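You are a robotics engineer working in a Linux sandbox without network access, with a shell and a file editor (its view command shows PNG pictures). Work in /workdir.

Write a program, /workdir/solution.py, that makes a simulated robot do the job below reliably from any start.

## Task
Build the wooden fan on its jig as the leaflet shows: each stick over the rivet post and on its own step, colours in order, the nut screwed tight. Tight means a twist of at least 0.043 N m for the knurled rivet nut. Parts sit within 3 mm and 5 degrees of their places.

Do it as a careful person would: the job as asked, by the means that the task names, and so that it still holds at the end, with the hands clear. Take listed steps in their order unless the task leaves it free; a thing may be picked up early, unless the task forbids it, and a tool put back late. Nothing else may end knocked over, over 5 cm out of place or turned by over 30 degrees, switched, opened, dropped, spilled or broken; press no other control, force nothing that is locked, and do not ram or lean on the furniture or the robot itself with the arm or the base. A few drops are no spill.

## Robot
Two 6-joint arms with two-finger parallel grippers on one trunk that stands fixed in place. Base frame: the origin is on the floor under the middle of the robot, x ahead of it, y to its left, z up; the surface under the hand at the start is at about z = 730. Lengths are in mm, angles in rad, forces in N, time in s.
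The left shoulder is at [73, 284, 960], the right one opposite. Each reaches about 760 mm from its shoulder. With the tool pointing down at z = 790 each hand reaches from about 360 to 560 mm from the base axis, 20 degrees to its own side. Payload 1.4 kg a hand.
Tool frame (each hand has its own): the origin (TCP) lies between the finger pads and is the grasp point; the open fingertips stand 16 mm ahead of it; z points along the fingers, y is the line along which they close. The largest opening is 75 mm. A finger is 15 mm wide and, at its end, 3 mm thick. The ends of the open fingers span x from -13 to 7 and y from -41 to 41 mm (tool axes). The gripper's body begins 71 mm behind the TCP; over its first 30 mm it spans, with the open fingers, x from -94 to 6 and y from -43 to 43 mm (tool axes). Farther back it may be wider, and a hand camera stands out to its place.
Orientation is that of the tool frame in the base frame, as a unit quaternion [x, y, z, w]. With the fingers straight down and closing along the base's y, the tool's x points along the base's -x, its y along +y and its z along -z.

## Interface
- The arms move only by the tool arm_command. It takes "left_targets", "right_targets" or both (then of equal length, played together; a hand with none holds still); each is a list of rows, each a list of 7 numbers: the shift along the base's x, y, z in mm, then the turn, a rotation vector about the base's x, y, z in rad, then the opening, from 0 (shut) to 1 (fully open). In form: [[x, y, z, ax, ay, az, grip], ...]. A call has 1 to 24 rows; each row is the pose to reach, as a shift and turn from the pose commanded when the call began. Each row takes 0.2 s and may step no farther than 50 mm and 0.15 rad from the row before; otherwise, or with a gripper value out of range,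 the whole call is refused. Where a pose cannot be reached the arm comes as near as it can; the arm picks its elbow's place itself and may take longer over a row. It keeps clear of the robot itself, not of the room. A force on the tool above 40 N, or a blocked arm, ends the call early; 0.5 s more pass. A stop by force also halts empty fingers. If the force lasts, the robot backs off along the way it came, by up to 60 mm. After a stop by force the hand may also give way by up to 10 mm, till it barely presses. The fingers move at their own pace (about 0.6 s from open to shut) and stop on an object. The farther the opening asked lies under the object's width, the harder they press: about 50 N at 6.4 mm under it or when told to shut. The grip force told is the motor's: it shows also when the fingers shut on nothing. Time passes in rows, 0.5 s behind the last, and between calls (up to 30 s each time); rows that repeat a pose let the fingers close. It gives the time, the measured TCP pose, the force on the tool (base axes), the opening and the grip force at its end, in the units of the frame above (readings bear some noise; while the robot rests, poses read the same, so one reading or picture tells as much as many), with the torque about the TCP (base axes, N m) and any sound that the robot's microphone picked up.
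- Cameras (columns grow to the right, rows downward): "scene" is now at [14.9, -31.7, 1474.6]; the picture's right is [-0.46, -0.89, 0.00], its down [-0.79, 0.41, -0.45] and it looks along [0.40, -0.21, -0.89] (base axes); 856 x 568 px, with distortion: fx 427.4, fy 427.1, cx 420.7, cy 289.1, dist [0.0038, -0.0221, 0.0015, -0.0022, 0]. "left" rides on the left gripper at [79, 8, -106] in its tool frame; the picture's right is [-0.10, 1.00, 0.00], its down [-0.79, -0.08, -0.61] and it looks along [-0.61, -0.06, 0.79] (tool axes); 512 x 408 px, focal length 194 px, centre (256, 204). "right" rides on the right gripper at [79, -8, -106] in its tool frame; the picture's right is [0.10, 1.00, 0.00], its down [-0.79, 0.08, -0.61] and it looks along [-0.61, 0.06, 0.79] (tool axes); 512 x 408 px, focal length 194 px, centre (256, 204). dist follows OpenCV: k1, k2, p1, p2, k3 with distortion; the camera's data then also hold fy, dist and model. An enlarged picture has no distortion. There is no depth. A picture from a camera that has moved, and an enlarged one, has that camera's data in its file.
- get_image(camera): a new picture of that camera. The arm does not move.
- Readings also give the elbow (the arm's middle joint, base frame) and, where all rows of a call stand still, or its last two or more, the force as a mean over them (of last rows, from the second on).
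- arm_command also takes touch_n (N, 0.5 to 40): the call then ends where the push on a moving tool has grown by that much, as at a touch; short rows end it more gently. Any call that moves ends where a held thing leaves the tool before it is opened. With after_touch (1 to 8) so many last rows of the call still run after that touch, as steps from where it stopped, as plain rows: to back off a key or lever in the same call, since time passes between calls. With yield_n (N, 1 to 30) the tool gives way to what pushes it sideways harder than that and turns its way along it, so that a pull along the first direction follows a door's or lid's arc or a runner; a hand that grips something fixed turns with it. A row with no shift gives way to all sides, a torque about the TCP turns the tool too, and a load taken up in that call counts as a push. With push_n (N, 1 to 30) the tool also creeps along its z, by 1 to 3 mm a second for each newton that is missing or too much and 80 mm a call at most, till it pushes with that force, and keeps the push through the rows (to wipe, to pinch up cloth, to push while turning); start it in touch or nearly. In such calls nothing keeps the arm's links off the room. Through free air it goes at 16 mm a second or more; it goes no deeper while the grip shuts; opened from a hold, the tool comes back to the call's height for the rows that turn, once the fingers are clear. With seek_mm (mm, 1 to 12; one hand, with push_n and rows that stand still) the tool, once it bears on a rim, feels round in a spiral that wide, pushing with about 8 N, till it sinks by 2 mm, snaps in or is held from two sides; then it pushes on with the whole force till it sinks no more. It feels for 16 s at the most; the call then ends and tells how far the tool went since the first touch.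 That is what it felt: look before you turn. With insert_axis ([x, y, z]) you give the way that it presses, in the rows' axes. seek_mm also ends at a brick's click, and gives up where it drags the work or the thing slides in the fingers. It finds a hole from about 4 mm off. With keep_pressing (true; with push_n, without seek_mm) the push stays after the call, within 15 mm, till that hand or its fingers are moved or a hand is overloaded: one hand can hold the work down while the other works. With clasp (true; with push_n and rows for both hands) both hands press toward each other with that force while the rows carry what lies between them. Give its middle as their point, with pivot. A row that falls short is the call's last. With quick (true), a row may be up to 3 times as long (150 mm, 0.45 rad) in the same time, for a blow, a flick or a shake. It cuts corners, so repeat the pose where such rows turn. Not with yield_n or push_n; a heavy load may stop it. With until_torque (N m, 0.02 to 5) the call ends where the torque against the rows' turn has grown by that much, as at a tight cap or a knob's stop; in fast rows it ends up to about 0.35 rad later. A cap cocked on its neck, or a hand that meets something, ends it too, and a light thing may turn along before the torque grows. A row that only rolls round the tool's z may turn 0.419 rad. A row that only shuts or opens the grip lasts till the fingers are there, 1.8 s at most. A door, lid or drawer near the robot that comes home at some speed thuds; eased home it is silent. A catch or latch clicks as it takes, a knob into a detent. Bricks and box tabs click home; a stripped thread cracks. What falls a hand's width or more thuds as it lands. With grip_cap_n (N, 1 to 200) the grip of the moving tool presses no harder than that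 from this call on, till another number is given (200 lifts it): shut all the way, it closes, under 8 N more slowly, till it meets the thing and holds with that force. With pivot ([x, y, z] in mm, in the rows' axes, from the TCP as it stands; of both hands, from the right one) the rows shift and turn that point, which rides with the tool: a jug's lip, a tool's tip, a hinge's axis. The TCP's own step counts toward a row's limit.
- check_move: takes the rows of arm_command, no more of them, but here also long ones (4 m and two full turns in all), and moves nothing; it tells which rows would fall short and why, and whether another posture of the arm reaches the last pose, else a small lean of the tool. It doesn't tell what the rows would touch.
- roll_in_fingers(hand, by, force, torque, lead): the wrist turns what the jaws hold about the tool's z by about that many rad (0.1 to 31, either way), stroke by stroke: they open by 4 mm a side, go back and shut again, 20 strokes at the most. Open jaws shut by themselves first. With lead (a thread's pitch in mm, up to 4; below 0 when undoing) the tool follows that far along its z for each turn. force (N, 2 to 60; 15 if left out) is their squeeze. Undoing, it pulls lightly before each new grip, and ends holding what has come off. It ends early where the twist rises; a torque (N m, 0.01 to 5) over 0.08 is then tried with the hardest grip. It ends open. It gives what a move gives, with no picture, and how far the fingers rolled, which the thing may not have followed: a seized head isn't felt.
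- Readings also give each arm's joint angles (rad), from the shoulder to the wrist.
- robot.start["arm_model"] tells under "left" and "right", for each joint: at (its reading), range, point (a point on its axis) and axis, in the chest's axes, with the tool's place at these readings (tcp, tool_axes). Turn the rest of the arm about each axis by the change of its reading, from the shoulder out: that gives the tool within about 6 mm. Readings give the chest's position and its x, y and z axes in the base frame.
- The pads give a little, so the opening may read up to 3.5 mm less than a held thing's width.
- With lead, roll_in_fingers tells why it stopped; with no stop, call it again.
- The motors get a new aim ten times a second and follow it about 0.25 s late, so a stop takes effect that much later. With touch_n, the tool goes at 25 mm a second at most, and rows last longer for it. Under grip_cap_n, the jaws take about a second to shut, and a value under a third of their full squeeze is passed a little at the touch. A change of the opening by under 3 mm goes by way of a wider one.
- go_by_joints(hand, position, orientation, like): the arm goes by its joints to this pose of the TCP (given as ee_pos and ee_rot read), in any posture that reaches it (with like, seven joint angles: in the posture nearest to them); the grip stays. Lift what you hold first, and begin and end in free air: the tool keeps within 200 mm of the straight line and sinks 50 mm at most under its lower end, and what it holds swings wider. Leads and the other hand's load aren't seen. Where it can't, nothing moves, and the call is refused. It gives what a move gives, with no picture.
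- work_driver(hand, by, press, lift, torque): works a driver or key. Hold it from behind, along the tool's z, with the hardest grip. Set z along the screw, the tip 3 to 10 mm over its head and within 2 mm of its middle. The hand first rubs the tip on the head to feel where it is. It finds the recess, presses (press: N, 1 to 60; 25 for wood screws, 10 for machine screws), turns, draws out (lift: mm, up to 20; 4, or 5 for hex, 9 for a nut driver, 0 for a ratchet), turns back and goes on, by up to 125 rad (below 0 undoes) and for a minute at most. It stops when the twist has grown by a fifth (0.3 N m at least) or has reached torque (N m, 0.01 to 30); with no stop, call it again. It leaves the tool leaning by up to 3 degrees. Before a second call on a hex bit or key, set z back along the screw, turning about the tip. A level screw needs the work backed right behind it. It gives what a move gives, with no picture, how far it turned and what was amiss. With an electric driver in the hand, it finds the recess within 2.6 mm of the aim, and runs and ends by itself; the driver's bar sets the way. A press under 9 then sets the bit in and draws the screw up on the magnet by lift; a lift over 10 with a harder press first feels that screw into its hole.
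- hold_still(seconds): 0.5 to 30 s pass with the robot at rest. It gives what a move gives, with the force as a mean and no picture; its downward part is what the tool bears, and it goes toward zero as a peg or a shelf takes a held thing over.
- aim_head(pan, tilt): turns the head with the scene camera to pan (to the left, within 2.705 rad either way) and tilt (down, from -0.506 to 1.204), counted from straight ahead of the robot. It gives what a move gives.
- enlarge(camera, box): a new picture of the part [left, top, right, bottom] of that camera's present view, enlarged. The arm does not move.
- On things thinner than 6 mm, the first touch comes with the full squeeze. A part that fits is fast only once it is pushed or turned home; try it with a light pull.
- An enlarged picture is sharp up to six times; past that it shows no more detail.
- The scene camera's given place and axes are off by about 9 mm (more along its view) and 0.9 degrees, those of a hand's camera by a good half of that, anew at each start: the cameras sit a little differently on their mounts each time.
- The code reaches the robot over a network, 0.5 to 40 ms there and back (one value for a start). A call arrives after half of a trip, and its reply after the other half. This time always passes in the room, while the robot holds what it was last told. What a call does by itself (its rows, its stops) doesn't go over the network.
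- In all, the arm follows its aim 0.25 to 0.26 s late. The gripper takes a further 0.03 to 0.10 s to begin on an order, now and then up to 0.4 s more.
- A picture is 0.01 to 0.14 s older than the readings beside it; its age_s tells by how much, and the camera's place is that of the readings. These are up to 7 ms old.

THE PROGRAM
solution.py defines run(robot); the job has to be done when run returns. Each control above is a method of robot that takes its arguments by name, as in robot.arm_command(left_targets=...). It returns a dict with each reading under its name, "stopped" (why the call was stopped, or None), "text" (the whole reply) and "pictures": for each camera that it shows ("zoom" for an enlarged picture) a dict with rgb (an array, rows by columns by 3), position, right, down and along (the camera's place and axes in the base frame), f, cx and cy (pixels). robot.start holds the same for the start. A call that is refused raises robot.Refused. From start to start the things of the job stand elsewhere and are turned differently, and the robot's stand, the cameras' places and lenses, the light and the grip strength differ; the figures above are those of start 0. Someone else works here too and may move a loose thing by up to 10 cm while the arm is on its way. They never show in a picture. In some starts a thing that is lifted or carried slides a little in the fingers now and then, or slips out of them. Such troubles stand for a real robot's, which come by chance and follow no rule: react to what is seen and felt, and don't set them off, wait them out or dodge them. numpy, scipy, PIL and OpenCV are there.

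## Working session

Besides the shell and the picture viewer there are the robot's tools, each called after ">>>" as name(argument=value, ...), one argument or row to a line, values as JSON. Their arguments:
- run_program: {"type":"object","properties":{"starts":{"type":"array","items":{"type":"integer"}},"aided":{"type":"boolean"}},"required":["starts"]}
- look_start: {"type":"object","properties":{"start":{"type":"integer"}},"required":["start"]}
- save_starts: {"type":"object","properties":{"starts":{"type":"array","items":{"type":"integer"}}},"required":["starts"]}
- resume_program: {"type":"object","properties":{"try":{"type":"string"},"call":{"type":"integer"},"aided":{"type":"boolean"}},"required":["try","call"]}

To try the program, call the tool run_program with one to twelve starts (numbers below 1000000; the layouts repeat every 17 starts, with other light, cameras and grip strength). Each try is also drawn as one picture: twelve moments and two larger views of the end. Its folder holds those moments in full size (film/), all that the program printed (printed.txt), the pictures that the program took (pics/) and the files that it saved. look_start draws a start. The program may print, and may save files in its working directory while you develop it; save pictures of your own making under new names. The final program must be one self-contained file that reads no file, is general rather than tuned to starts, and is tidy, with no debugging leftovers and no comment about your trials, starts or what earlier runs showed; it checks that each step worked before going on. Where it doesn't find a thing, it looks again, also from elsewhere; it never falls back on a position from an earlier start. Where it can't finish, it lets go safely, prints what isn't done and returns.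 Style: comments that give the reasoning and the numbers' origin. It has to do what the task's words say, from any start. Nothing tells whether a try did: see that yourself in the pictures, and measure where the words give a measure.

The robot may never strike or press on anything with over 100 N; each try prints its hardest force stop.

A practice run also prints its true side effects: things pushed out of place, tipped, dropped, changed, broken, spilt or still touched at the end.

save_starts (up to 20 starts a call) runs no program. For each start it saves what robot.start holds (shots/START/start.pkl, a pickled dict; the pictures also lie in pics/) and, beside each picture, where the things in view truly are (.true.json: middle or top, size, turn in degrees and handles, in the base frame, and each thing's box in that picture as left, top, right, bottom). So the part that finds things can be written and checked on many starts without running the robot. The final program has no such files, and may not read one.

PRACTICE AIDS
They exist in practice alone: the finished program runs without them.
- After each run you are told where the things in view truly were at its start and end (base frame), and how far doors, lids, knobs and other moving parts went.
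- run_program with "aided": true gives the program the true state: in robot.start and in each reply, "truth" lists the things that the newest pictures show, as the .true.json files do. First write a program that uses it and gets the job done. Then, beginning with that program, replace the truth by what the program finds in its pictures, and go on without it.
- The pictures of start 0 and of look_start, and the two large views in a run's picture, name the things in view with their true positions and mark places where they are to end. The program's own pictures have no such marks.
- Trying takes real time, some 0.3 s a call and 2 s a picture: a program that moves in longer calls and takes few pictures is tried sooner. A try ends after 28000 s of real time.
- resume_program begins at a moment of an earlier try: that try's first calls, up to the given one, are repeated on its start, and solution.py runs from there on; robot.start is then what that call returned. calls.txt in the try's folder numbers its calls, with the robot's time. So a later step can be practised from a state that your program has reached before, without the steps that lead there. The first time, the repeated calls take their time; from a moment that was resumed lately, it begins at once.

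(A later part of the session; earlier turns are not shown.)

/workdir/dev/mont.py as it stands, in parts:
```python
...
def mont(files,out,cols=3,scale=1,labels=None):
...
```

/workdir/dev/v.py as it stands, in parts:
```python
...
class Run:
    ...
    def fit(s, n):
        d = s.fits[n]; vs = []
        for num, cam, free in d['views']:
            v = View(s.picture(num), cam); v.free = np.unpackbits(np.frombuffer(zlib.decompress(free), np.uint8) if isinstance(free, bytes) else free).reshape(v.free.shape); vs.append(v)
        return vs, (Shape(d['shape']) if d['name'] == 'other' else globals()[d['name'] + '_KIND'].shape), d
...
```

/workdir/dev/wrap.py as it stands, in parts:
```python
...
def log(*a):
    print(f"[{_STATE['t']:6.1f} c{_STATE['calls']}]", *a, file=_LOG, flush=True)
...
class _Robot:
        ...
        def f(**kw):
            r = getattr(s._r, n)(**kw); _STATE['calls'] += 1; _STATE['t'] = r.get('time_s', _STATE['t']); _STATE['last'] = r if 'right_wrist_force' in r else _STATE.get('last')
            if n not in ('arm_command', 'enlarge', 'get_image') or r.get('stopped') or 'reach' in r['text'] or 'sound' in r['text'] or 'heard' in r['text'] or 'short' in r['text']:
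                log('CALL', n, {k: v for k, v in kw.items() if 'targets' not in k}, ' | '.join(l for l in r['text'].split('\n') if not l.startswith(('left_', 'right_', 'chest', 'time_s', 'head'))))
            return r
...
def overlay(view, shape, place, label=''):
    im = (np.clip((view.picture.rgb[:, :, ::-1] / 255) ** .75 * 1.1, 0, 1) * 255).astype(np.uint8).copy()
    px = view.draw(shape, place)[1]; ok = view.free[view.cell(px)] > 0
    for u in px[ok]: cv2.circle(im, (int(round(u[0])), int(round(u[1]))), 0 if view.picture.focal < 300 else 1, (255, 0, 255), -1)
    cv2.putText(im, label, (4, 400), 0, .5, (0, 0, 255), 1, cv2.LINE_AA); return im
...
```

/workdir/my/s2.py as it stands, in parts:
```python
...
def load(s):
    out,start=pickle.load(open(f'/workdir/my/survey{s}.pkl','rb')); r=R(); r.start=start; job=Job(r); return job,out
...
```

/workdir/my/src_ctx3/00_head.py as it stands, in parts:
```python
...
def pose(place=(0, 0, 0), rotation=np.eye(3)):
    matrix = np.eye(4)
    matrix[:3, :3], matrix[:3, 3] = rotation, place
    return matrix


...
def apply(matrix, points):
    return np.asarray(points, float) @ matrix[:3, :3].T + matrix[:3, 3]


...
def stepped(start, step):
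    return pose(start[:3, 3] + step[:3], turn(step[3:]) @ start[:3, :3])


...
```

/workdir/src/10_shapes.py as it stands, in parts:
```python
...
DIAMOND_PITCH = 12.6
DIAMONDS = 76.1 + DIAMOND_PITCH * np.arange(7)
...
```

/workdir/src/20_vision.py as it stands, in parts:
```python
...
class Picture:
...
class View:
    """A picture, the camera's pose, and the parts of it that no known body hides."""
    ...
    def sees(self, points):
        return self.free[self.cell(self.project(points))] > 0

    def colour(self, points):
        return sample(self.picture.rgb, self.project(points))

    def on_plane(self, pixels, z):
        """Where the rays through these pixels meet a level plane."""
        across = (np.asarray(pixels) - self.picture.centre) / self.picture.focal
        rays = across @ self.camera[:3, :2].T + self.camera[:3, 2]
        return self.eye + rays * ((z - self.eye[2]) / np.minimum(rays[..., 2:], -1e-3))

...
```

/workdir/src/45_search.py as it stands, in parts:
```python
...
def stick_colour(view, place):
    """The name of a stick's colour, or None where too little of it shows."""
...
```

```bash
cd /workdir; grep -v -e 'learn' -e '^\[.*fit[0-9]* \(STICK\|JIG\)' runs/026_start104/log.txt | sed -n '1,400p' | grep -n -A60 'PLAN 16' | cut -c1-190 | head -75
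```

```text
110:[  28.1 c62] PLAN 16 2.9 post [539.91 433.22 730.03] left [ 0.  0. 45.] [-0. -0. -8.] 0 True
111-[  28.1 c62] pick left post 
112-[  37.2 c65]   fit124 POST q=0.91 n=227 r=22 [-0.18  3.34 -0.67  0.03  0.23  0.43] 0.10s
113-[  40.9 c66]   settle miss(read) [ 0.76  0.87  5.32  0.04 -0.6  -0.4 ] dq [  2.2  -12.8    3.81  -0.97  -3.17  -9.27] [ 1  1  1 -1  1  1]
114-[  40.9 c67]   fit125 POST q=0.96 n=226 r=7 [-0.05  3.    0.1   0.28 -0.1  -0.01] 0.04s
115-[  44.5 c68]   settle miss(read) [ 0.62  0.35  1.66 -0.15 -0.11  0.27] dq [ 1.26 -0.61 -5.01  4.74 -3.24  3.36] [ 1  1  1 -1  1  1]
116-[  44.5 c69]   fit126 POST q=0.95 n=226 r=5 [ 0.1  -0.04  0.07 -0.02  0.05  0.09] 0.04s
117-[  48.3 c70]   settle miss(read) [ 0.05  0.09  0.54 -0.26  0.05  0.02] dq [ 1.45  3.09 -7.54  6.97 -3.93 -1.19] [ 1  1  1 -1  1  1]
118-[  48.3 c71]   fit127 POST q=0.93 n=226 r=5 [-0.05  0.    0.07 -0.03  0.04 -0.01] 0.05s
119-[  49.5 c72]   fingers 0 -> 4.3 52.1
120-[  50.5 c73] arrive left 
121-[  55.5 c76]   fit129 POST q=0.86 n=252 r=3 [ 0.02  0.04 -0.22 -0.28 -0.3   0.09] 0.04s
122-[  55.5 c76]   in hand [ 0.07  0.01 52.08  0.41 -0.41 44.94] 4.3
123-[  55.5 c76] engage left  
124-[  59.4 c77]   settle miss(read) [ 0.75  0.71  2.96 -0.1  -0.13 -0.1 ] dq [ 2.11 -6.27 -0.35  3.73 -0.   -3.88] [ 1  1  1 -1  1  1]
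125-[  59.4 c78]   MISS [ 1.27  0.12  3.71 -0.23 -0.24 -0.29]
126-[  63.2 c79]   settle miss(read) [-0.23 -0.25  0.72 -0.16 -0.1  -0.08] dq [-0.34 -4.25  5.23 -3.99 -1.11 -0.96] [ 1  1  1 -1  1  1]
127-[  63.2 c80]   MISS [-0.55 -0.12  0.62 -0.17 -0.06 -0.09]
128-[  66.2 c81]   sink miss(read) [-0.21  0.45  0.85  0.04  0.02  0.05] F [-0.2, -0.7, 1.5]
129-[  66.2 c83]   fit133 POST q=0.65 n=219 r=3 [ 1.96  1.36  0.39 -0.94 -0.95 -0.54] 0.05s
130-[  66.2 c83]   fit134 POST q=0.85 n=335 r=12 [-3.04 -2.98 -6.82  1.27 -1.78  1.4 ] 0.08s
131-[  66.2 c83]   fit135 POST q=0.78 n=285 r=12 [-1.26 -1.57 -4.31  1.2  -2.67  1.66] 0.07s
132-[  66.2 c83]   fit136 POST q=0.79 n=263 r=12 [ 1.5   0.61 -5.21  1.23 -4.06  0.35] 0.06s
133-[  66.2 c83]   fit137 POST q=0.80 n=244 r=12 [ 4.    3.17 -5.95  0.67 -3.73 -0.78] 0.06s
134-[  66.2 c83]   fit138 POST q=0.75 n=231 r=12 [ 6.62  5.75 -7.15  1.22 -4.48 -0.62] 0.06s
135-[  66.2 c83]   fit139 POST q=0.71 n=227 r=12 [ 9.19  8.27 -8.47  2.08 -6.67 -0.57] 0.06s
136-[  66.2 c83]   fit140 POST q=0.62 n=209 r=12 [ 9.86  9.24 -4.42  1.46 -5.15 -1.63] 0.06s
137-[  66.2 c83]   in hand [ -5.82   0.01  57.62  -6.13 -16.72  43.2 ] 4.3
138-[  66.2 c83]   MISS [  4.17   4.6  -14.62  12.04 -12.23   1.31]
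139-[  71.2 c84]   settle miss(read) [ 0.98  0.89  0.41  0.22 -0.38  0.05] dq [ 0.62 -4.48  4.23 -3.66  6.73  0.92] [ 1  1  1 -1  1  1]
140-[  71.2 c85]   MISS [ 1.97  1.54 -0.05  0.28 -0.44  0.16]
141-[  75.0 c86]   settle miss(read) [-0.05 -1.12  0.76 -0.04  0.04  0.05] dq [-1.68  1.67 -6.02  3.81 -1.16  2.63] [ 1  1  1 -1  1  1]
142-[  75.0 c87]   MISS [-0.32 -1.17  1.02 -0.14  0.05 -0.07]
143-[  78.8 c88]   settle miss(read) [ 1.02  0.34  0.7  -0.09 -0.03  0.08] dq [ 2.06  1.   -4.55  2.55 -1.08 -0.74] [ 1  1  1 -1  1  1]
144-[  78.8 c89]   MISS [ 1.1   0.44  0.4  -0.06 -0.02  0.14]
145-[  82.6 c90]   settle miss(read) [-0.62 -0.36  0.18 -0.19 -0.09 -0.09] dq [-0.76 -4.99  9.38 -7.15 -1.91 -1.04] [ 1  1  1 -1  1  1]
146-[  82.6 c91]   MISS [-0.48 -0.94  0.23 -0.24 -0.1  -0.11]
147-[  85.7 c92]   sink miss(read) [-0.86 -0.22  2.2  -0.22 -0.09 -0.  ] F [-2.0, 0.4, 3.0]
148-[  85.7 c94]   fit146 POST q=0.84 n=344 r=3 [-0.03 -0.18 -0.18  0.07 -0.17  0.64] 0.04s
149-[  85.7 c94]   fit147 POST q=0.80 n=324 r=12 [ 0.19 -7.05 -1.11 -0.43  0.18 -0.71] 0.06s
150-[  85.7 c94]   fit148 POST q=0.73 n=374 r=12 [-4.46 -4.63 -1.38 -1.16  0.56 -1.1 ] 0.05s
151-[  85.7 c94]   fit149 POST q=0.84 n=351 r=12 [-2.7  -2.75 -0.57 -3.1   3.06  0.85] 0.06s
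152-[  85.7 c94]   fit150 POST q=0.84 n=339 r=12 [ 0.04 -0.11 -0.87  0.01 -0.05  0.71] 0.06s
153-[  85.7 c94]   fit151 POST q=0.82 n=316 r=12 [ 2.68  2.41 -1.46  2.16 -2.19  0.23] 0.05s
154-[  85.7 c94]   fit152 POST q=0.76 n=276 r=12 [ 2.98  2.88  3.16 -1.13  1.62 -0.28] 0.05s
155-[  85.7 c94]   fit153 POST q=0.79 n=254 r=12 [ 5.39  5.14  3.92 -0.44  0.58 -0.7 ] 0.05s
156-[  85.7 c94]   in hand [ -5.73  -0.11  57.83  -6.03 -16.93  42.57] 4.3
157-[  85.7 c94]   MISS [-1.17 -0.53 -7.87 -0.14 -0.19  0.56]
158-[  85.7 c94] let_go left  jig
159-[  88.2 c95]   fingers 13.8 -> 13.3 0.0
160-[  90.2 c96] CHECKPOINT fitted 1 setbacks 0
161-[  90.2 c98]   fit155 other q=0.73 n=30 r=2 [ 1.    1.39  0.   -0.02  0.01 -0.  ] 0.01s
162-[  90.2 c98]   post [ 1.01  1.39 -0.  ]
163-[  90.2 c98] OFFSET post [ 1.01  1.39 -0.    0.    0.    0.  ] -8.0
164-[  90.2 c98] CHECKPOINT fitted 1 setbacks 0
165-[  90.2 c98] PLAN 15 2.3 washer [347.26 330.87 746.78] left [ 0.  0. 15.] [0.  0.  3.8] 30 True
166-[  90.2 c98] pick left washer 
167-[  94.1 c100]   fit156 WASHER q=1.00 n=96 r=20 [-1.15  3.18  3.05  0.23 -0.16  0.81] 0.05s
168-[  97.5 c101]   settle miss(read) [-1.32 -0.18  0.35 -0.28 -0.   -0.43] dq [ 1.4  -4.04  5.47 -0.86 -4.85 -8.9 ] [ 1  1  1 -1  1  1]
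169-[  97.5 c102]   fit157 WASHER q=0.92 n=96 r=7 [-1.21  0.44 -1.42 -0.06 -0.16  1.09] 0.03s
170-[ 101.1 c103]   settle miss(read) [ 0.47 -0.22  0.33 -0.02 -0.06  0.2 ] dq [-0.2  -0.6  -1.06  0.64 -0.4   3.69] [ 1  1  1 -1  1  1]
```

```bash
cd /workdir && python3 dev/v.py 026_start104 4 0.8 f129 f133-134 f146 c82 c93 f155 c97 && cat dev/mont.py
```

```text
import sys,cv2,numpy as np,glob
def mont(files,out,cols=3,scale=1,labels=None):
    ims=[]
    for k,f in enumerate(files):
        i=cv2.imread(f) if isinstance(f,str) else f.copy()
        if ims and i.shape!=ims[0].shape: i=cv2.resize(i,ims[0].shape[1::-1])
        elif scale!=1: i=cv2.resize(i,None,fx=scale,fy=scale,interpolation=cv2.INTER_AREA if scale<1 else cv2.INTER_CUBIC)
        l=labels[k] if labels else (f.split('/')[-1][:-4] if isinstance(f,str) else str(k))
        cv2.putText(i,l,(4,16),0,.5,(0,0,255),1,cv2.LINE_AA); ims.append(i)
    while len(ims)%cols: ims.append(np.zeros_like(ims[0]))
    cv2.imwrite(out,np.vstack([np.hstack(ims[i:i+cols]) for i in range(0,len(ims),cols)]))
if __name__=='__main__':
    run=sys.argv[1]; cols=int(sys.argv[2]); sc=float(sys.argv[3])
    fs=[]
    for a in sys.argv[4:]:
        r=range(int(a.split('-')[0]),int(a.split('-')[-1])+1)
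        for n in r: fs+=glob.glob(f'runs/{run}/pics/{n:03d}_*.png')
    mont(fs,'my/m.png',cols,sc)
```

View /workdir/my/m.png

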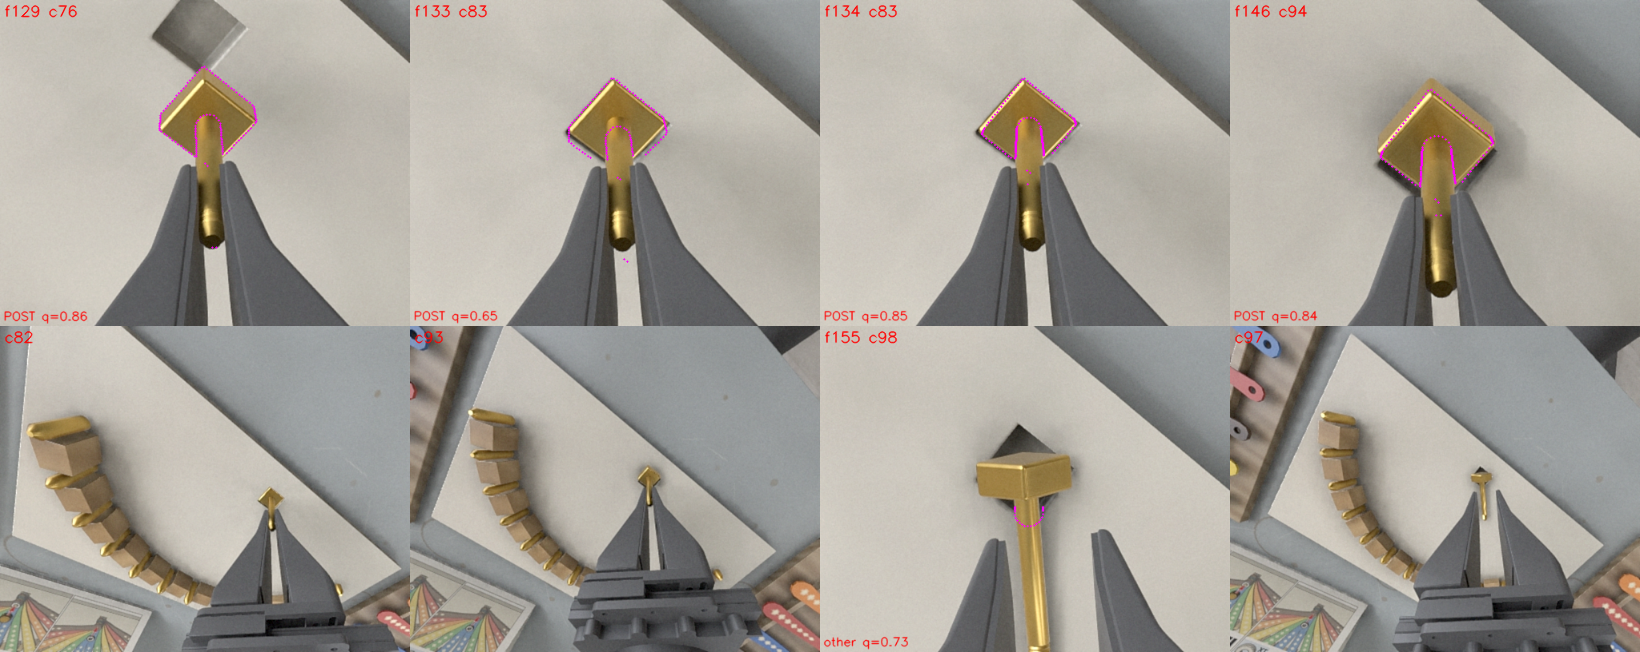

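```bash
cd /workdir && cat > dev/lg.sh <<'EOF'
#!/bin/bash
# lg.sh RUN from_call to_call [extra grep -v pattern]
awk -v a=$2 -v b=$3 '{ if (match($0,/ c[0-9]+\]/)) { c=substr($0,RSTART+2,RLENGTH-3)+0 } if (c>=a && c<=b) print }' /workdir/runs/$1/log.txt | grep -v -e learn -e CHECKPOINT -e "${4:-zzzz}" | sed -e 's/ dq \[.*//' -e 's/ [0-9.]*s$//' -e 's/  */ /g' -e 's/^\[ *[0-9.]* /[/' | cut -c1-170
EOF
chmod +x dev/lg.sh; for s in 102 103 104 105 108 109 113 115; do echo == $s; grep -e SEARCHED -e CAL  runs/026_start$s/log.txt | grep -v CALL | head -7 | sed -e 's/  */ /g' | cut -c1-150 | grep -v 'CAL .* True'; done
```

```text
== 102
[ 8.4 c18] SEARCHED right [ 317.92 -298.05 970.04] missing ['nut', 'orange', 'post', 'washer'] []
[ 16.0 c32] SEARCHED right [ 305.86 -129.47 969.65] missing ['nut', 'post', 'washer'] [('washer', [235.0, 133.0, 750.0])]
[ 23.4 c48] SEARCHED left [327.1 300. 970.6] missing ['nut', 'post', 'washer'] [('washer', [235.0, 133.0, 750.0])]
[ 29.6 c62] SEARCHED left [299.35 113.96 978.29] missing ['nut', 'washer'] [('washer', [250.0, 128.0, 751.0]), ('post', [218.0, -232.0, 730.0])]
[ 37.5 c77] SEARCHED right [ 274.95 -277.77 957.43] missing [] [('washer', [246.0, 131.0, 751.0]), ('post', [218.0, -230.0, 730.0]), ('nut', [205.0, -
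== 103
[ 7.1 c18] SEARCHED right [ 337.07 -302.4 976.39] missing ['blue', 'green', 'guard', 'nut', 'orange', 'post', 'red', 'washer', 'yellow'] []
[ 13.6 c32] SEARCHED right [ 310.59 -130.72 970.67] missing ['nut', 'post', 'washer'] []
[ 21.7 c48] SEARCHED left [332.31 298.84 973.67] missing ['nut', 'washer'] [('post', [293.0, 412.0, 730.0]), ('washer', [262.0, 277.0, 748.0])]
[ 27.2 c62] SEARCHED left [308.57 136.37 972.19] missing ['nut', 'washer'] [('post', [290.0, 415.0, 730.0]), ('washer', [259.0, 280.0, 748.0])]
[ 33.8 c77] SEARCHED right [ 273.52 -283.29 956.71] missing [] [('post', [291.0, 415.0, 730.0]), ('washer', [260.0, 280.0, 748.0]), ('washer', [265.0,
== 104
[ 8.0 c18] SEARCHED right [ 321.1 -301.66 971.79] missing ['blue', 'green', 'guard', 'orange', 'post', 'red', 'washer', 'yellow'] [('nut', [453.0, -43
[ 14.1 c32] SEARCHED right [ 307.5 -130.7 972.44] missing ['blue', 'green', 'guard', 'orange', 'post', 'red', 'washer', 'yellow'] [('nut', [454.0, -43
[ 22.2 c48] SEARCHED left [313.06 301.94 972.04] missing ['post'] [('nut', [454.0, -436.0, 751.0]), ('washer', [347.0, -371.0, 748.0]), ('washer', [34
[ 28.1 c62] SEARCHED left [310.78 130.1 970.65] missing [] [('nut', [452.0, -438.0, 751.0]), ('washer', [346.0, -372.0, 748.0]), ('washer', [348.0, 33
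[ 128.5 c136] SEARCHED left [378.24 21.74 918.92] missing ['washer'] [('nut', [452.0, -436.0, 751.0]), ('washer', [346.0, -371.0, 748.0])]
== 105
[ 7.3 c18] SEARCHED right [ 333.17 -295.29 973.54] missing ['blue', 'green', 'guard', 'jig', 'nut', 'orange', 'post', 'red', 'washer', 'yellow'] []
[ 12.0 c32] SEARCHED right [ 309.13 -127.96 973.27] missing ['blue', 'green', 'guard', 'nut', 'orange', 'post', 'red', 'washer', 'yellow'] [('washer',
[ 19.9 c48] SEARCHED left [324.44 304. 971.84] missing ['nut', 'washer'] [('washer', [281.0, -258.0, 749.0]), ('post', [413.0, 550.0, 730.0])]
[ 25.2 c62] SEARCHED left [307.05 137.09 970.23] missing ['washer'] [('washer', [280.0, -258.0, 749.0]), ('post', [413.0, 550.0, 730.0]), ('nut', [185
[ 32.0 c77] SEARCHED right [ 274. -282.31 957.15] missing ['washer'] [('washer', [281.0, -258.0, 749.0]), ('post', [413.0, 550.0, 730.0]), ('nut', [18
== 108
[ 7.6 c18] SEARCHED right [ 328.88 -300.49 971.52] missing ['blue', 'green', 'guard', 'jig', 'nut', 'orange', 'post', 'red', 'washer', 'yellow'] []
[ 12.7 c32] SEARCHED right [ 307.66 -133.49 968.22] missing ['blue', 'green', 'guard', 'jig', 'nut', 'orange', 'post', 'red', 'washer', 'yellow'] []
[ 19.3 c48] SEARCHED left [320.61 297.44 971.25] missing ['washer'] [('post', [317.0, 465.0, 730.0]), ('washer', [350.0, 378.0, 749.0]), ('nut', [534.
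[ 25.3 c62] SEARCHED left [307.39 132.95 971.32] missing ['washer'] [('post', [319.0, 464.0, 730.0]), ('washer', [351.0, 377.0, 749.0]), ('nut', [528.
[ 32.2 c77] SEARCHED right [ 269.69 -280.19 959.06] missing [] [('post', [319.0, 464.0, 730.0]), ('washer', [351.0, 377.0, 749.0]), ('nut', [528.0, -1
== 109
[ 7.4 c18] SEARCHED right [ 323.25 -298.27 972.82] missing ['blue', 'green', 'guard', 'orange', 'post', 'red', 'washer', 'yellow'] [('washer', [340.0,
[ 12.9 c32] SEARCHED right [ 308.75 -132.58 971.69] missing ['blue', 'green', 'guard', 'orange', 'red', 'washer', 'yellow'] [('washer', [343.0, -404.0
[ 20.9 c48] SEARCHED left [319.51 302.4 971.97] missing [] [('washer', [342.0, -405.0, 750.0]), ('nut', [363.0, -271.0, 759.0]), ('post', [300.0, 131.
[ 25.6 c62] SEARCHED left [306.81 133.54 971.76] missing [] [('washer', [340.0, -406.0, 750.0]), ('nut', [361.0, -272.0, 759.0]), ('post', [299.0, 130
[ 156.3 c162] SEARCHED left [377.61 20.51 916.61] missing ['washer'] [('washer', [340.0, -405.0, 750.0]), ('nut', [360.0, -272.0, 759.0])]
== 113
[ 8.6 c18] SEARCHED right [ 317.17 -302.23 973.19] missing ['nut', 'orange', 'post', 'washer'] []
[ 16.0 c32] SEARCHED right [ 308.75 -134.27 972.31] missing ['nut', 'orange', 'washer'] [('washer', [249.0, 131.0, 749.0]), ('post', [201.0, 121.0, 73
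[ 24.2 c48] SEARCHED left [313.34 301.94 969.54] missing ['nut', 'orange', 'washer'] [('washer', [244.0, 132.0, 749.0]), ('post', [197.0, 122.0, 730.0
[ 30.3 c62] SEARCHED left [310.85 133.95 973.98] missing ['nut', 'orange', 'washer'] [('washer', [244.0, 133.0, 749.0]), ('post', [197.0, 122.0, 730.0
[ 37.0 c77] SEARCHED right [ 274.78 -280.43 956.43] missing ['nut'] [('washer', [244.0, 133.0, 749.0]), ('post', [196.0, 123.0, 730.0]), ('washer', [2
== 115
[ 7.6 c18] SEARCHED right [ 320.47 -297.24 971.49] missing ['blue', 'green', 'guard', 'orange', 'post', 'red', 'washer', 'yellow'] [('washer', [296.0,
[ 14.7 c32] SEARCHED right [ 308.21 -133.48 972.51] missing ['green', 'post', 'washer'] [('washer', [300.0, -496.0, 750.0]), ('nut', [319.0, -92.0, 75
[ 22.6 c48] SEARCHED left [330.35 296.47 973.86] missing ['green'] [('washer', [297.0, -498.0, 750.0]), ('nut', [321.0, -94.0, 751.0]), ('washer', [30
[ 28.5 c62] SEARCHED left [305.37 128.1 970.51] missing ['green'] [('washer', [298.0, -499.0, 750.0]), ('nut', [321.0, -96.0, 751.0]), ('washer', [308
[ 35.0 c77] SEARCHED right [ 271.34 -279.89 957.33] missing ['green'] [('washer', [298.0, -498.0, 750.0]), ('nut', [321.0, -95.0, 751.0]), ('washer', 
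```

```bash
cd /workdir && grep -n -e TROUBLE -e PLAN runs/026_start105/log.txt | head -12 | cut -c1-170; echo; grep -n -e TROUBLE -e PLAN runs/026_start115/log.txt | head -5 | cut -c1-170; grep -n -e TROUBLE -e PLAN runs/026_start102/log.txt | head -3 | cut -c1-170;  grep -e TROUBLE -e PLAN -e put_aside runs/026_start109/log.txt | head -12 | cut -c1-170
```

```text
206:[  43.0 c106] PLAN 16 0.8 post [413.01 550.09 730.18] left [ -0.  -0. -90.] [-0. -0. -8.] 90 True
557:[ 295.7 c260] TROUBLE the post does not go in
769:[ 428.6 c352] TROUBLE the post does not go in
846:[ 474.9 c383] PLAN 15 5.8 washer [ 279.55 -257.06  749.36] right [-2.09 15.91 14.9 ] [0.  0.  3.8] 15 True
907:[ 520.6 c411] PLAN 14 9.7 guard [435.94 -98.55 751.46] right [0. 0. 0.] [298.23 -60.43 733.6 ] 10 False
927:[ 553.2 c426] PLAN 14 4.8 guard [298.23 -60.43 733.6 ] left [0. 0. 0.] [0.  0.  7.5] 69 True
966:[ 592.7 c451] PLAN 13 7.1 red [ 394.38 -103.96  750.17] right [10.  0.  0.] [0.  0.  9.7] 56 True
972:[ 606.7 c456] TROUBLE the red is not where it was
989:[ 615.2 c472] PLAN 13 7.1 red [ 394.63 -103.87  750.07] right [10.  0.  0.] [0.  0.  9.7] 56 True
995:[ 625.8 c476] TROUBLE the red is not where it was
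1013:[ 634.5 c492] PLAN 13 7.1 red [ 394.78 -103.87  749.94] right [10.  0.  0.] [0.  0.  9.7] 56 True
1019:[ 645.2 c496] TROUBLE the red is not where it was

184:[  57.7 c135] PLAN 16 5.2 post [371.63 303.29 730.44] left [  0.   0. -75.] [273.7   14.03 730.  ] 0 False
204:[  92.1 c151] PLAN 16 0.7 post [273.7   14.03 730.  ] right [0. 0. 0.] [-0. -0. -8.] 0 True
284:[ 149.0 c185] TROUBLE the right arm does not reach there
338:[ 180.2 c205] TROUBLE the post is not where it was
607:[ 270.8 c432] TROUBLE not found: post
224:[  37.5 c77] PLAN 16 1.2 post [ 218.42 -230.21  730.08] right [-2.09  7.82 29.95] [-0. -0. -8.] 0 True
275:[  73.0 c98] TROUBLE the right arm fell short: stopped in row 12 (right hand): the held thing left the tool; the commanded pose is now the measured one
562:[ 165.1 c327] TROUBLE not found: post
[  25.6 c62] PLAN 16 1.5 post [299.19 129.9  729.8 ] left [  -0.   -0. -135.] [-0. -0. -8.] 180 True
[  84.8 c100] PLAN 15 2.4 washer [351.08 339.61 749.24] left [ 0.  0. 15.] [0.  0.  3.8] 30 True
[ 105.1 c114] TROUBLE the post is not seen in its socket
[ 150.3 c146] TROUBLE the washer is not where it was
[ 171.1 c204] PLAN 15 14.2 washer [ 338.71 -405.41  750.25] right [  0.   0. -15.] [0.  0.  3.8] 0 True
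[ 191.9 c217] TROUBLE the post is not seen in its socket
[ 194.8 c219] put_aside right
[ 207.2 c224] PLAN 15 14.2 washer [ 335.27 -195.63  733.8 ] right [ 0.  0. 15.] [0.  0.  3.8] -30 True
[ 224.4 c237] TROUBLE the post is not seen in its socket
[ 229.4 c243] TROUBLE the post is not seen in its socket
[ 233.4 c249] TROUBLE the post is not seen in its socket
[ 236.3 c251] put_aside right
```

```bash
cd /workdir && dev/lg.sh 026_start102 77 98 'POST.*r=12' | tail -32; echo; dev/lg.sh 026_start105 408 456 'JIG' | grep -v 'settle' | tail -42; grep -n -B1 -A1 '^9[4-8]' runs/026_start102/calls.txt | cut -c1-200
```

```text
[c77] SEARCHED right [ 274.95 -277.77 957.43] missing [] [('washer', [246.0, 131.0, 751.0]), ('post', [218.0, -230.0, 730.0]), ('nut', [205.0, -406.0, 756.0]), ('washer',
[c77] PLAN 16 1.2 post [ 218.42 -230.21 730.08] right [-2.09 7.82 29.95] [-0. -0. -8.] 0 True
[c77] pick right post 
[c79] fit171 POST q=0.87 n=228 r=20 [-2.27 2.24 -0.52 -0.29 0.72 1.39]
[c80] settle miss(read) [-2.29 -0.29 -1.54 -0.18 0.22 0.27]
[c81] fit172 POST q=0.94 n=227 r=8 [-1.46 -0.16 -1.2 -0.04 0.23 -0.59]
[c82] fingers 0 -> 4.2 49.9
[c83] arrive right 
[c85] fit173 JIG q=0.95 n=320 r=16 [-0.72 -1.32 -1.3 0. 0.09 0.26]
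[c86] fit174 POST q=0.78 n=198 r=3 [ 0.23 0.05 -0.29 -0.69 -0.73 -0.82]
[c86] in hand [-6.83 -0.08 51.71 -1.45 -8.55 31.73] 4.2
[c86] engage right 
[c87] settle miss(read) [ 0.31 -0.45 0.03 -0.09 0.01 -0.2 ]
[c88] fit182 JIG q=0.97 n=272 r=7 [-0.99 2.28 -0.39 0.15 0.07 0.23]
[c88] MISS [ 1. -2.87 0.35 -0.24 0. -0.4 ]
[c89] settle miss(read) [ 0.54 0.86 1.64 0.06 -0.14 0.05]
[c90] fit183 JIG q=0.96 n=274 r=5 [-0.41 0.47 0.21 0.02 0.04 0.15]
[c90] MISS [ 1.04 0.45 1.42 0.04 -0.17 -0.1 ]
[c91] settle miss(read) [ 0.99 1.59 -1.19 0.15 -0.14 -0. ]
[c92] fit184 JIG q=0.97 n=267 r=5 [ 0.28 -0.26 -0.26 0.01 0. -0.14]
[c92] MISS [ 0.81 2. -0.95 0.14 -0.13 0.14]
[c93] settle miss(read) [ 1.06 -0.37 0.47 0.13 -0.02 0.14]
[c94] fit185 JIG q=0.97 n=270 r=5 [-0.18 -0.02 -0.01 -0.02 -0.03 0.06]
[c94] MISS [ 1.23 -0.24 0.47 0.15 0.02 0.08]
[c95] sink miss(read) [ 0.74 -0.18 0.99 0.3 -0.05 0.22] F [0.2, 0.4, 3.0]
[c96] fit186 JIG q=0.97 n=237 r=6 [ 0.2 0.17 -0.36 0.02 -0.06 0.06]
[c97] fit187 POST q=0.66 n=175 r=3 [ 1.69 0.93 -0. -0.64 -0.89 -0.04]
[c97] in hand [-10.28 0.28 52.99 -6.77 -22.29 29.54] 4.2
[c97] MISS [ 2.91 2.03 -10.47 9.37 -11.41 1.71]
[c98] CALL arm_command {} right joints allow a turn about the tool's z of: [2.269, -1.92] | stopped in row 12 (right hand): the held thing left the tool; the commanded po
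[c98] TROUBLE the right arm fell short: stopped in row 12 (right hand): the held thing left the tool; the commanded pose is now the measured one
[c98] withdraw

[c411] fit421 WASHER q=0.84 n=109 r=4 [-0.7 -0.52 -1.47 -0.03 0.03 0.05]
[c411] OFFSET washer [-0.7 -0.52 -1.47 -0.03 0.03 0.05] 3.8
[c411] PLAN 14 9.7 guard [435.94 -98.55 751.46] right [0. 0. 0.] [298.23 -60.43 733.6 ] 10 False
[c411] pick right guard 
[c413] fit422 GUARD q=0.90 n=283 r=16 [ 1.18 -2.01 -1.74 -0.12 -0.14 0.09]
[c415] fit423 GUARD q=0.87 n=265 r=7 [-1.46 2.64 -0.85 0.06 0.08 0.29]
[c417] fit424 GUARD q=0.90 n=248 r=5 [ 0.23 0.12 -0.09 -0.04 0.01 -0.05]
[c419] fit425 GUARD q=0.86 n=247 r=5 [-0.12 0.44 -0.11 0.04 0.02 0.09]
[c420] fingers 0 -> 10.8 54.8
[c421] lay_down right 
[c424] sink miss(read) [ 1.02 0.07 4.07 0.08 -0.31 0.23] F [1.0, -1.1, 6.8]
[c424] let_go right 
[c425] fingers 19.0 -> 18.9 0.1
[c426] PLAN 14 4.8 guard [298.23 -60.43 733.6 ] left [0. 0. 0.] [0. 0. 7.5] 69 True
[c427] pick left guard 
[c430] fit426 GUARD q=0.99 n=283 r=20 [-2.08 -5.33 2.92 -0.37 0.33 -0.59]
[c432] fit427 GUARD q=0.99 n=254 r=7 [0.44 1.11 0.22 0.01 0.09 0.17]
[c434] fit428 GUARD q=0.98 n=238 r=5 [-0.15 0.39 0.22 0.05 0.04 0.08]
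[c435] sink miss(read) [ 0.18 -0.48 2.65 -0.15 -0.05 0.05] F [0.0, -1.3, 4.5]
[c436] fingers 0 -> 10.5 54.5
[c437] arrive left 
[c440] fit430 GUARD q=0.93 n=188 r=3 [-0.29 0.2 0.23 0.05 0.29 0.08]
[c440] in hand [35.69 0.1 12.31 -0.12 0.32 -0.02] 10.5
[c441] fit431 other q=1.00 n=30 r=2 [-0.95 0.18 0. -0. -0.01 -0. ]
[c441] post [-0.22 -0.94 -0. ]
[c441] engage left 
[c443] MISS [ 0.61 -0.51 1.24 -0.03 -0.21 -0.06]
[c444] sink miss(read) [-0.41 -0.43 -0.18 -0.16 -0.31 -0.05] F [0.6, 0.3, 3.0]
[c446] fit434 GUARD q=0.87 n=186 r=3 [-0.01 0.07 0.13 0.08 0.03 -0.08]
[c446] in hand [35.72 0.16 12.17 -0.18 0.37 0.06] 10.5
[c446] MISS [ -0.23 0.09 -10.03 -0. -0.25 -0.1 ]
[c447] sink miss(read) [ 0.02 0.08 0.11 0.14 -0.04 -0.1 ] F [-0.5, -0.2, 2.9]
[c447] let_go left jig
[c448] fingers 19.0 -> 18.6 0.1
[c451] fit436 GUARD q=0.97 n=234 r=4 [-0.54 0.32 0.27 -0.03 -0.11 -0.16]
[c451] OFFSET guard [-0.54 0.32 0.27 -0.03 -0.11 -0.16] 7.5
[c451] PLAN 13 7.1 red [ 394.38 -103.96 750.17] right [10. 0. 0.] [0. 0. 9.7] 56 True
[c452] pick right red 
[c454] fit437 STICK q=0.99 n=283 r=15 [ 0.58 0.93 -0.12 -0.01 -0.08 0.22]
[c456] fit438 STICK q=0.97 n=255 r=7 [-0.17 0.56 -1.14 -0.07 0.22 0.08]
[c456] TROUBLE the red is not where it was
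[c456] withdraw
93-93 66.6 s arm_command
94:94 66.6 s enlarge
95:95 69.6 s arm_command
96:96 69.7 s enlarge
97:97 69.7 s enlarge
98:98 73.0 s arm_command
99-99 73.9 s arm_command
--
939-939 403.6 s enlarge
940:940 403.6 s enlarge
941:941 403.7 s enlarge
942:942 407.3 s arm_command
943:943 407.4 s get_image
944:944 407.4 s enlarge
945:945 407.4 s enlarge
946:946 407.5 s enlarge
947:947 407.5 s enlarge
948:948 407.6 s enlarge
949:949 407.6 s enlarge
950:950 407.7 s enlarge
951:951 407.7 s enlarge
952:952 407.8 s enlarge
953:953 407.8 s enlarge
954:954 407.8 s enlarge
955:955 407.9 s enlarge
956:956 412.8 s arm_command
957:957 412.9 s get_image
958:958 412.9 s enlarge
959:959 412.9 s enlarge
960:960 413.0 s enlarge
961:961 413.0 s enlarge
962:962 413.1 s enlarge
963:963 413.1 s enlarge
964:964 413.2 s enlarge
965:965 413.2 s enlarge
966:966 413.2 s enlarge
967:967 413.3 s enlarge
968:968 413.3 s enlarge
969:969 413.4 s enlarge
970:970 417.1 s arm_command
971:971 417.1 s get_image
972:972 417.2 s enlarge
973:973 417.2 s enlarge
974:974 417.2 s enlarge
975:975 417.3 s enlarge
976:976 417.3 s enlarge
977:977 417.4 s enlarge
978:978 417.4 s enlarge
979:979 417.5 s enlarge
980:980 417.5 s enlarge
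981:981 417.5 s enlarge
982:982 417.6 s enlarge
983:983 417.6 s enlarge
984:984 422.0 s arm_command
985:985 422.0 s get_image
986:986 422.1 s enlarge
987:987 422.1 s enlarge
988:988 422.2 s enlarge
989:989 422.2 s enlarge
990-990 422.2 s enlarge
```

```bash
cd /workdir && ls runs/026_start113/ | head -30; python3 - <<'EOF'
import sys,glob; sys.path.insert(0,'/workdir/dev')
from mont import mont
fs=sorted(glob.glob('/workdir/runs/026_start113/pano*.jpg'),key=lambda f:int(f.split('pano')[-1][:-4]))[:16]
fs=[fs[i] for i in (0,1,4,5,8,9,12,13)]
mont(fs,'/workdir/my/m.png',3,.3)
EOF
```

```text
calls.txt
ck_1174.pkl
ck_1408.pkl
ck_1642.pkl
ck_1876.pkl
ck_2.pkl
ck_238.pkl
ck_472.pkl
ck_706.pkl
ck_940.pkl
film
film.png
fits.pkl
log.txt
pano1013.jpg
pano1013.json
pano1027.jpg
pano1027.json
pano1042.jpg
pano1042.json
pano1056.jpg
pano1056.json
pano106.jpg
pano106.json
pano1071.jpg
pano1071.json
pano1085.jpg
pano1085.json
pano1100.jpg
pano1100.json
```

View /workdir/my/m.png

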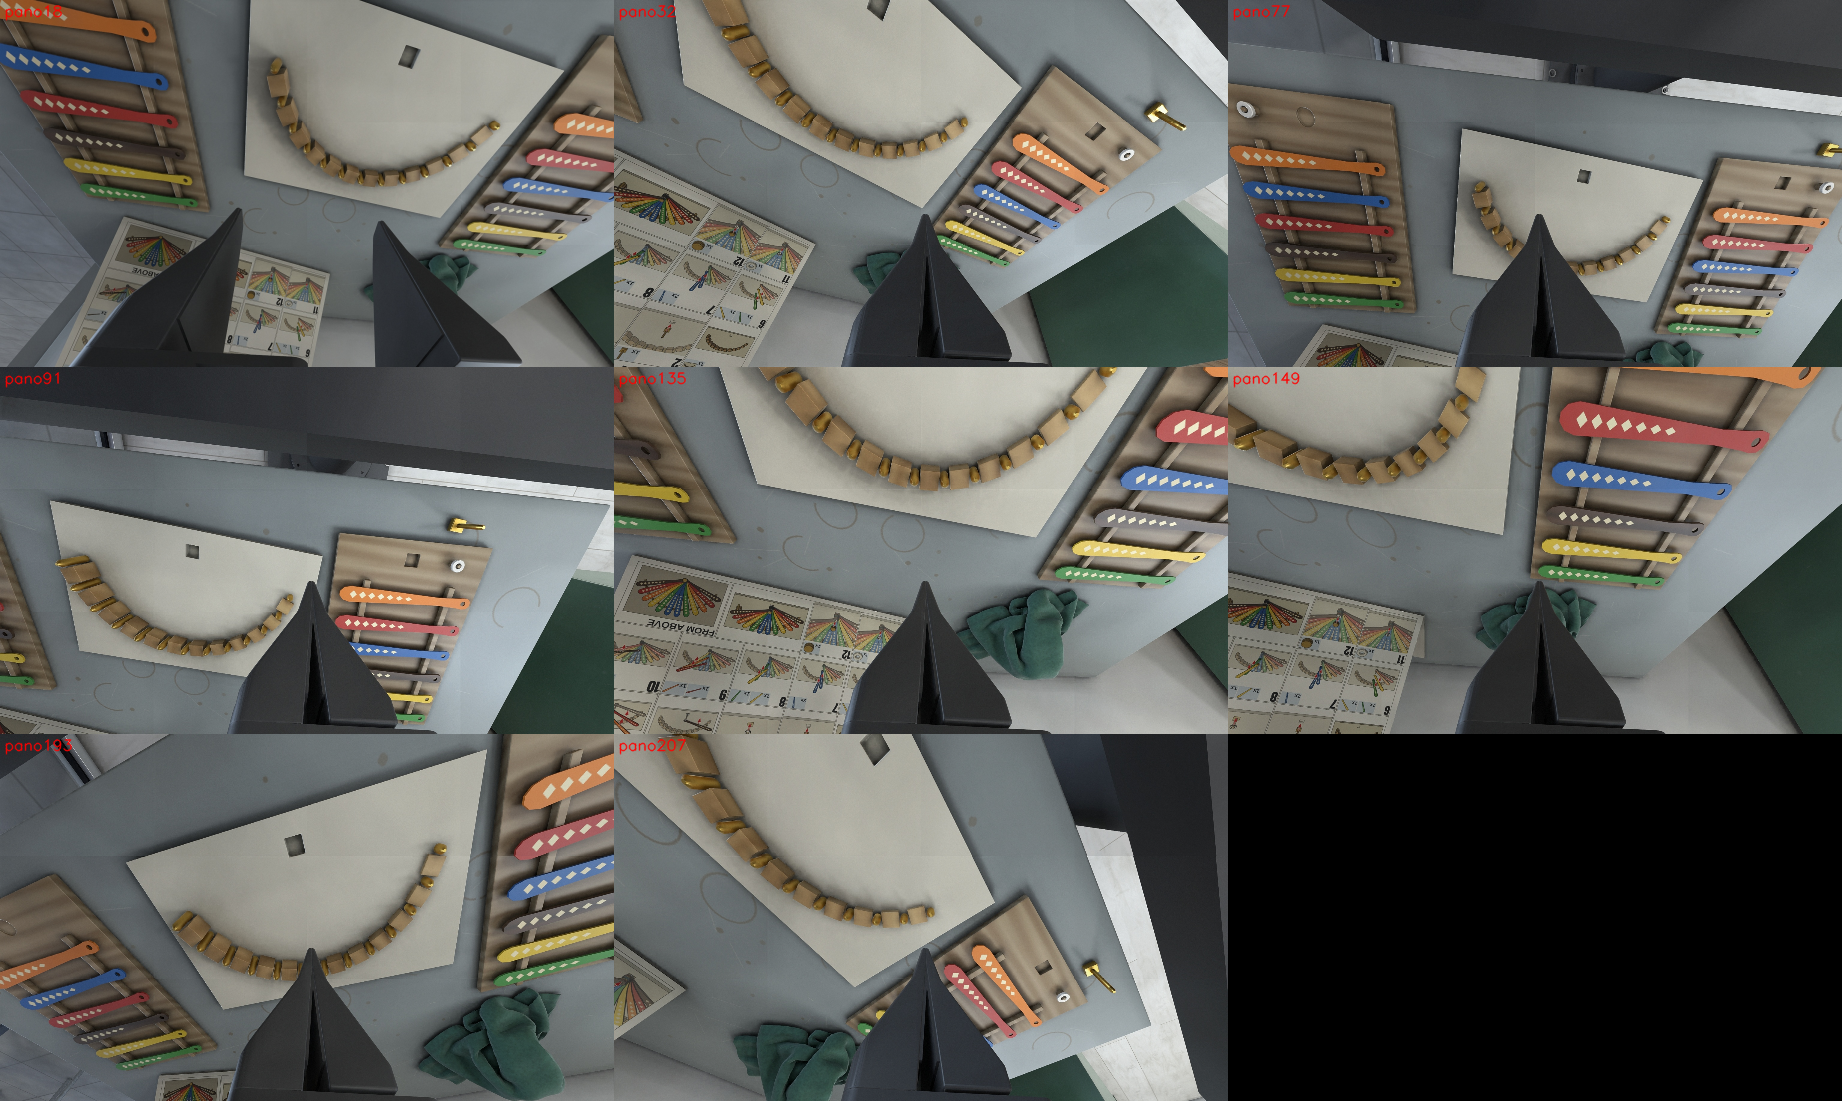

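```bash
cd /workdir && ls shots/11/pics; python3 - <<'EOF'
import sys,glob,pickle; sys.path.insert(0,'/workdir/dev')
from v import *
r=Run('026_start105'); vs,sh,d=r.fit(438); T=stepped(d['place'],d['step'])
between = np.r_[14:68:4, DIAMONDS + DIAMOND_PITCH / 2]
plain, cream = (apply(T, np.outer(xs, X)) for xs in (between, DIAMONDS)); v=vs[0]
print(stick_colour(v,T), v.colour(plain[v.sees(plain)]).round().tolist(), v.colour(cream[v.sees(cream)]).round().tolist())
ims=[cv2.imread(f'/workdir/shots/11/pics/{f}') for f in sorted(os.listdir('/workdir/shots/11/pics')) if f.endswith('png')]
mont([ims[2],ims[1],overlay(v,sh,T)],'/workdir/my/m.png',3,.75)
L=pickle.load(open('/workdir/my/layouts.pkl','rb'))
for s in range(17): print(s,[(n,T[:3,3].round().tolist()) for n,T in L[s] if n in('post','nut')])
EOF
```

```text
000_left.json
000_left.png
000_left.true.json
000_right.json
000_right.png
000_right.true.json
000_scene.json
000_scene.png
000_scene.true.json
guard [[90.0, 34.0, 33.0], [87.0, 33.0, 32.0], [80.0, 32.0, 32.0], [77.0, 33.0, 33.0], [73.0, 34.0, 34.0], [69.0, 37.0, 38.0], [68.0, 39.0, 40.0], [70.0, 42.0, 44.0], [68.0, 41.0, 44.0], [72.0, 45.0, 48.0], [79.0, 47.0, 50.0], [83.0, 49.0, 51.0], [85.0, 49.0, 51.0], [87.0, 51.0, 52.0], [101.0, 55.0, 57.0], [115.0, 61.0, 62.0], [132.0, 69.0, 70.0], [136.0, 72.0, 73.0], [136.0, 74.0, 74.0], [136.0, 75.0, 75.0]] [[136.0, 131.0, 114.0], [145.0, 140.0, 121.0], [164.0, 160.0, 140.0], [177.0, 172.0, 151.0], [178.0, 174.0, 152.0], [182.0, 177.0, 155.0], [182.0, 177.0, 156.0]]
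0 [('post', [223.0, -229.0, 730.0]), ('nut', [207.0, -411.0, 744.0])]
1 [('post', [288.0, 415.0, 730.0])]
2 [('post', [550.0, 433.0, 730.0])]
3 [('post', [419.0, 545.0, 730.0])]
4 [('post', [231.0, 201.0, 730.0])]
5 [('post', [320.0, 139.0, 730.0])]
6 [('post', [325.0, 468.0, 730.0])]
7 [('post', [307.0, 129.0, 730.0])]
8 [('post', [552.0, -36.0, 730.0])]
9 [('post', [487.0, 392.0, 730.0])]
10 [('post', [484.0, 293.0, 730.0])]
11 [('post', [208.0, 122.0, 730.0])]
12 [('post', [237.0, 198.0, 730.0])]
13 [('post', [370.0, 308.0, 730.0])]
14 [('post', [368.0, 354.0, 730.0])]
15 [('post', [250.0, -203.0, 730.0])]
16 [('post', [246.0, 250.0, 730.0])]
```

View /workdir/my/m.png

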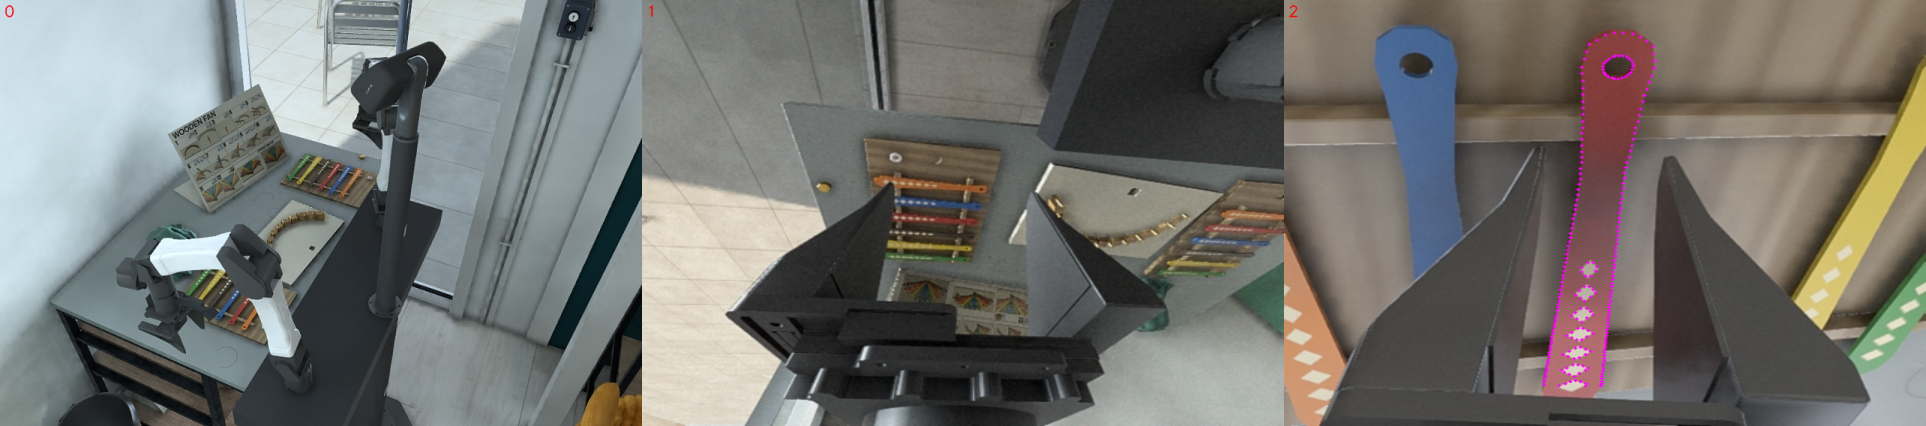

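```bash
cd /workdir && python3 - <<'EOF'
import sys,glob,pickle; sys.path.insert(0,'/workdir/dev')
from v import *
d=pickle.load(open('/workdir/shots/11/start.pkl','rb')); p=d['pictures']['right']
cam=pose(p['position'],np.array([p['right'],p['down'],p['along']]).T); v=View(Picture(p),cam)
s=856*.75/512; sy=568*.75/408
for n,(u,w) in dict(nut=(824,187),corner=(784,103),edge=(822,222),washer=(895,157)).items(): print(n,v.on_plane(np.array([(u-642)/s,w/sy]),{'washer':752,'nut':740}.get(n,730)))
ims=[]
for s in (0,11,13,10,3,15):
    im=cv2.imread(f'/workdir/shots/{s}/pics/000_scene.png'); ims.append(im)
mont(ims,'/workdir/my/m.png',3,.75)
EOF
```

```text
nut [ 313.64 -767.11  740.  ]
corner [ 160.27 -787.37  730.  ]
edge [ 421.2  -802.42  730.  ]
washer [ 231.29 -635.78  752.  ]
```

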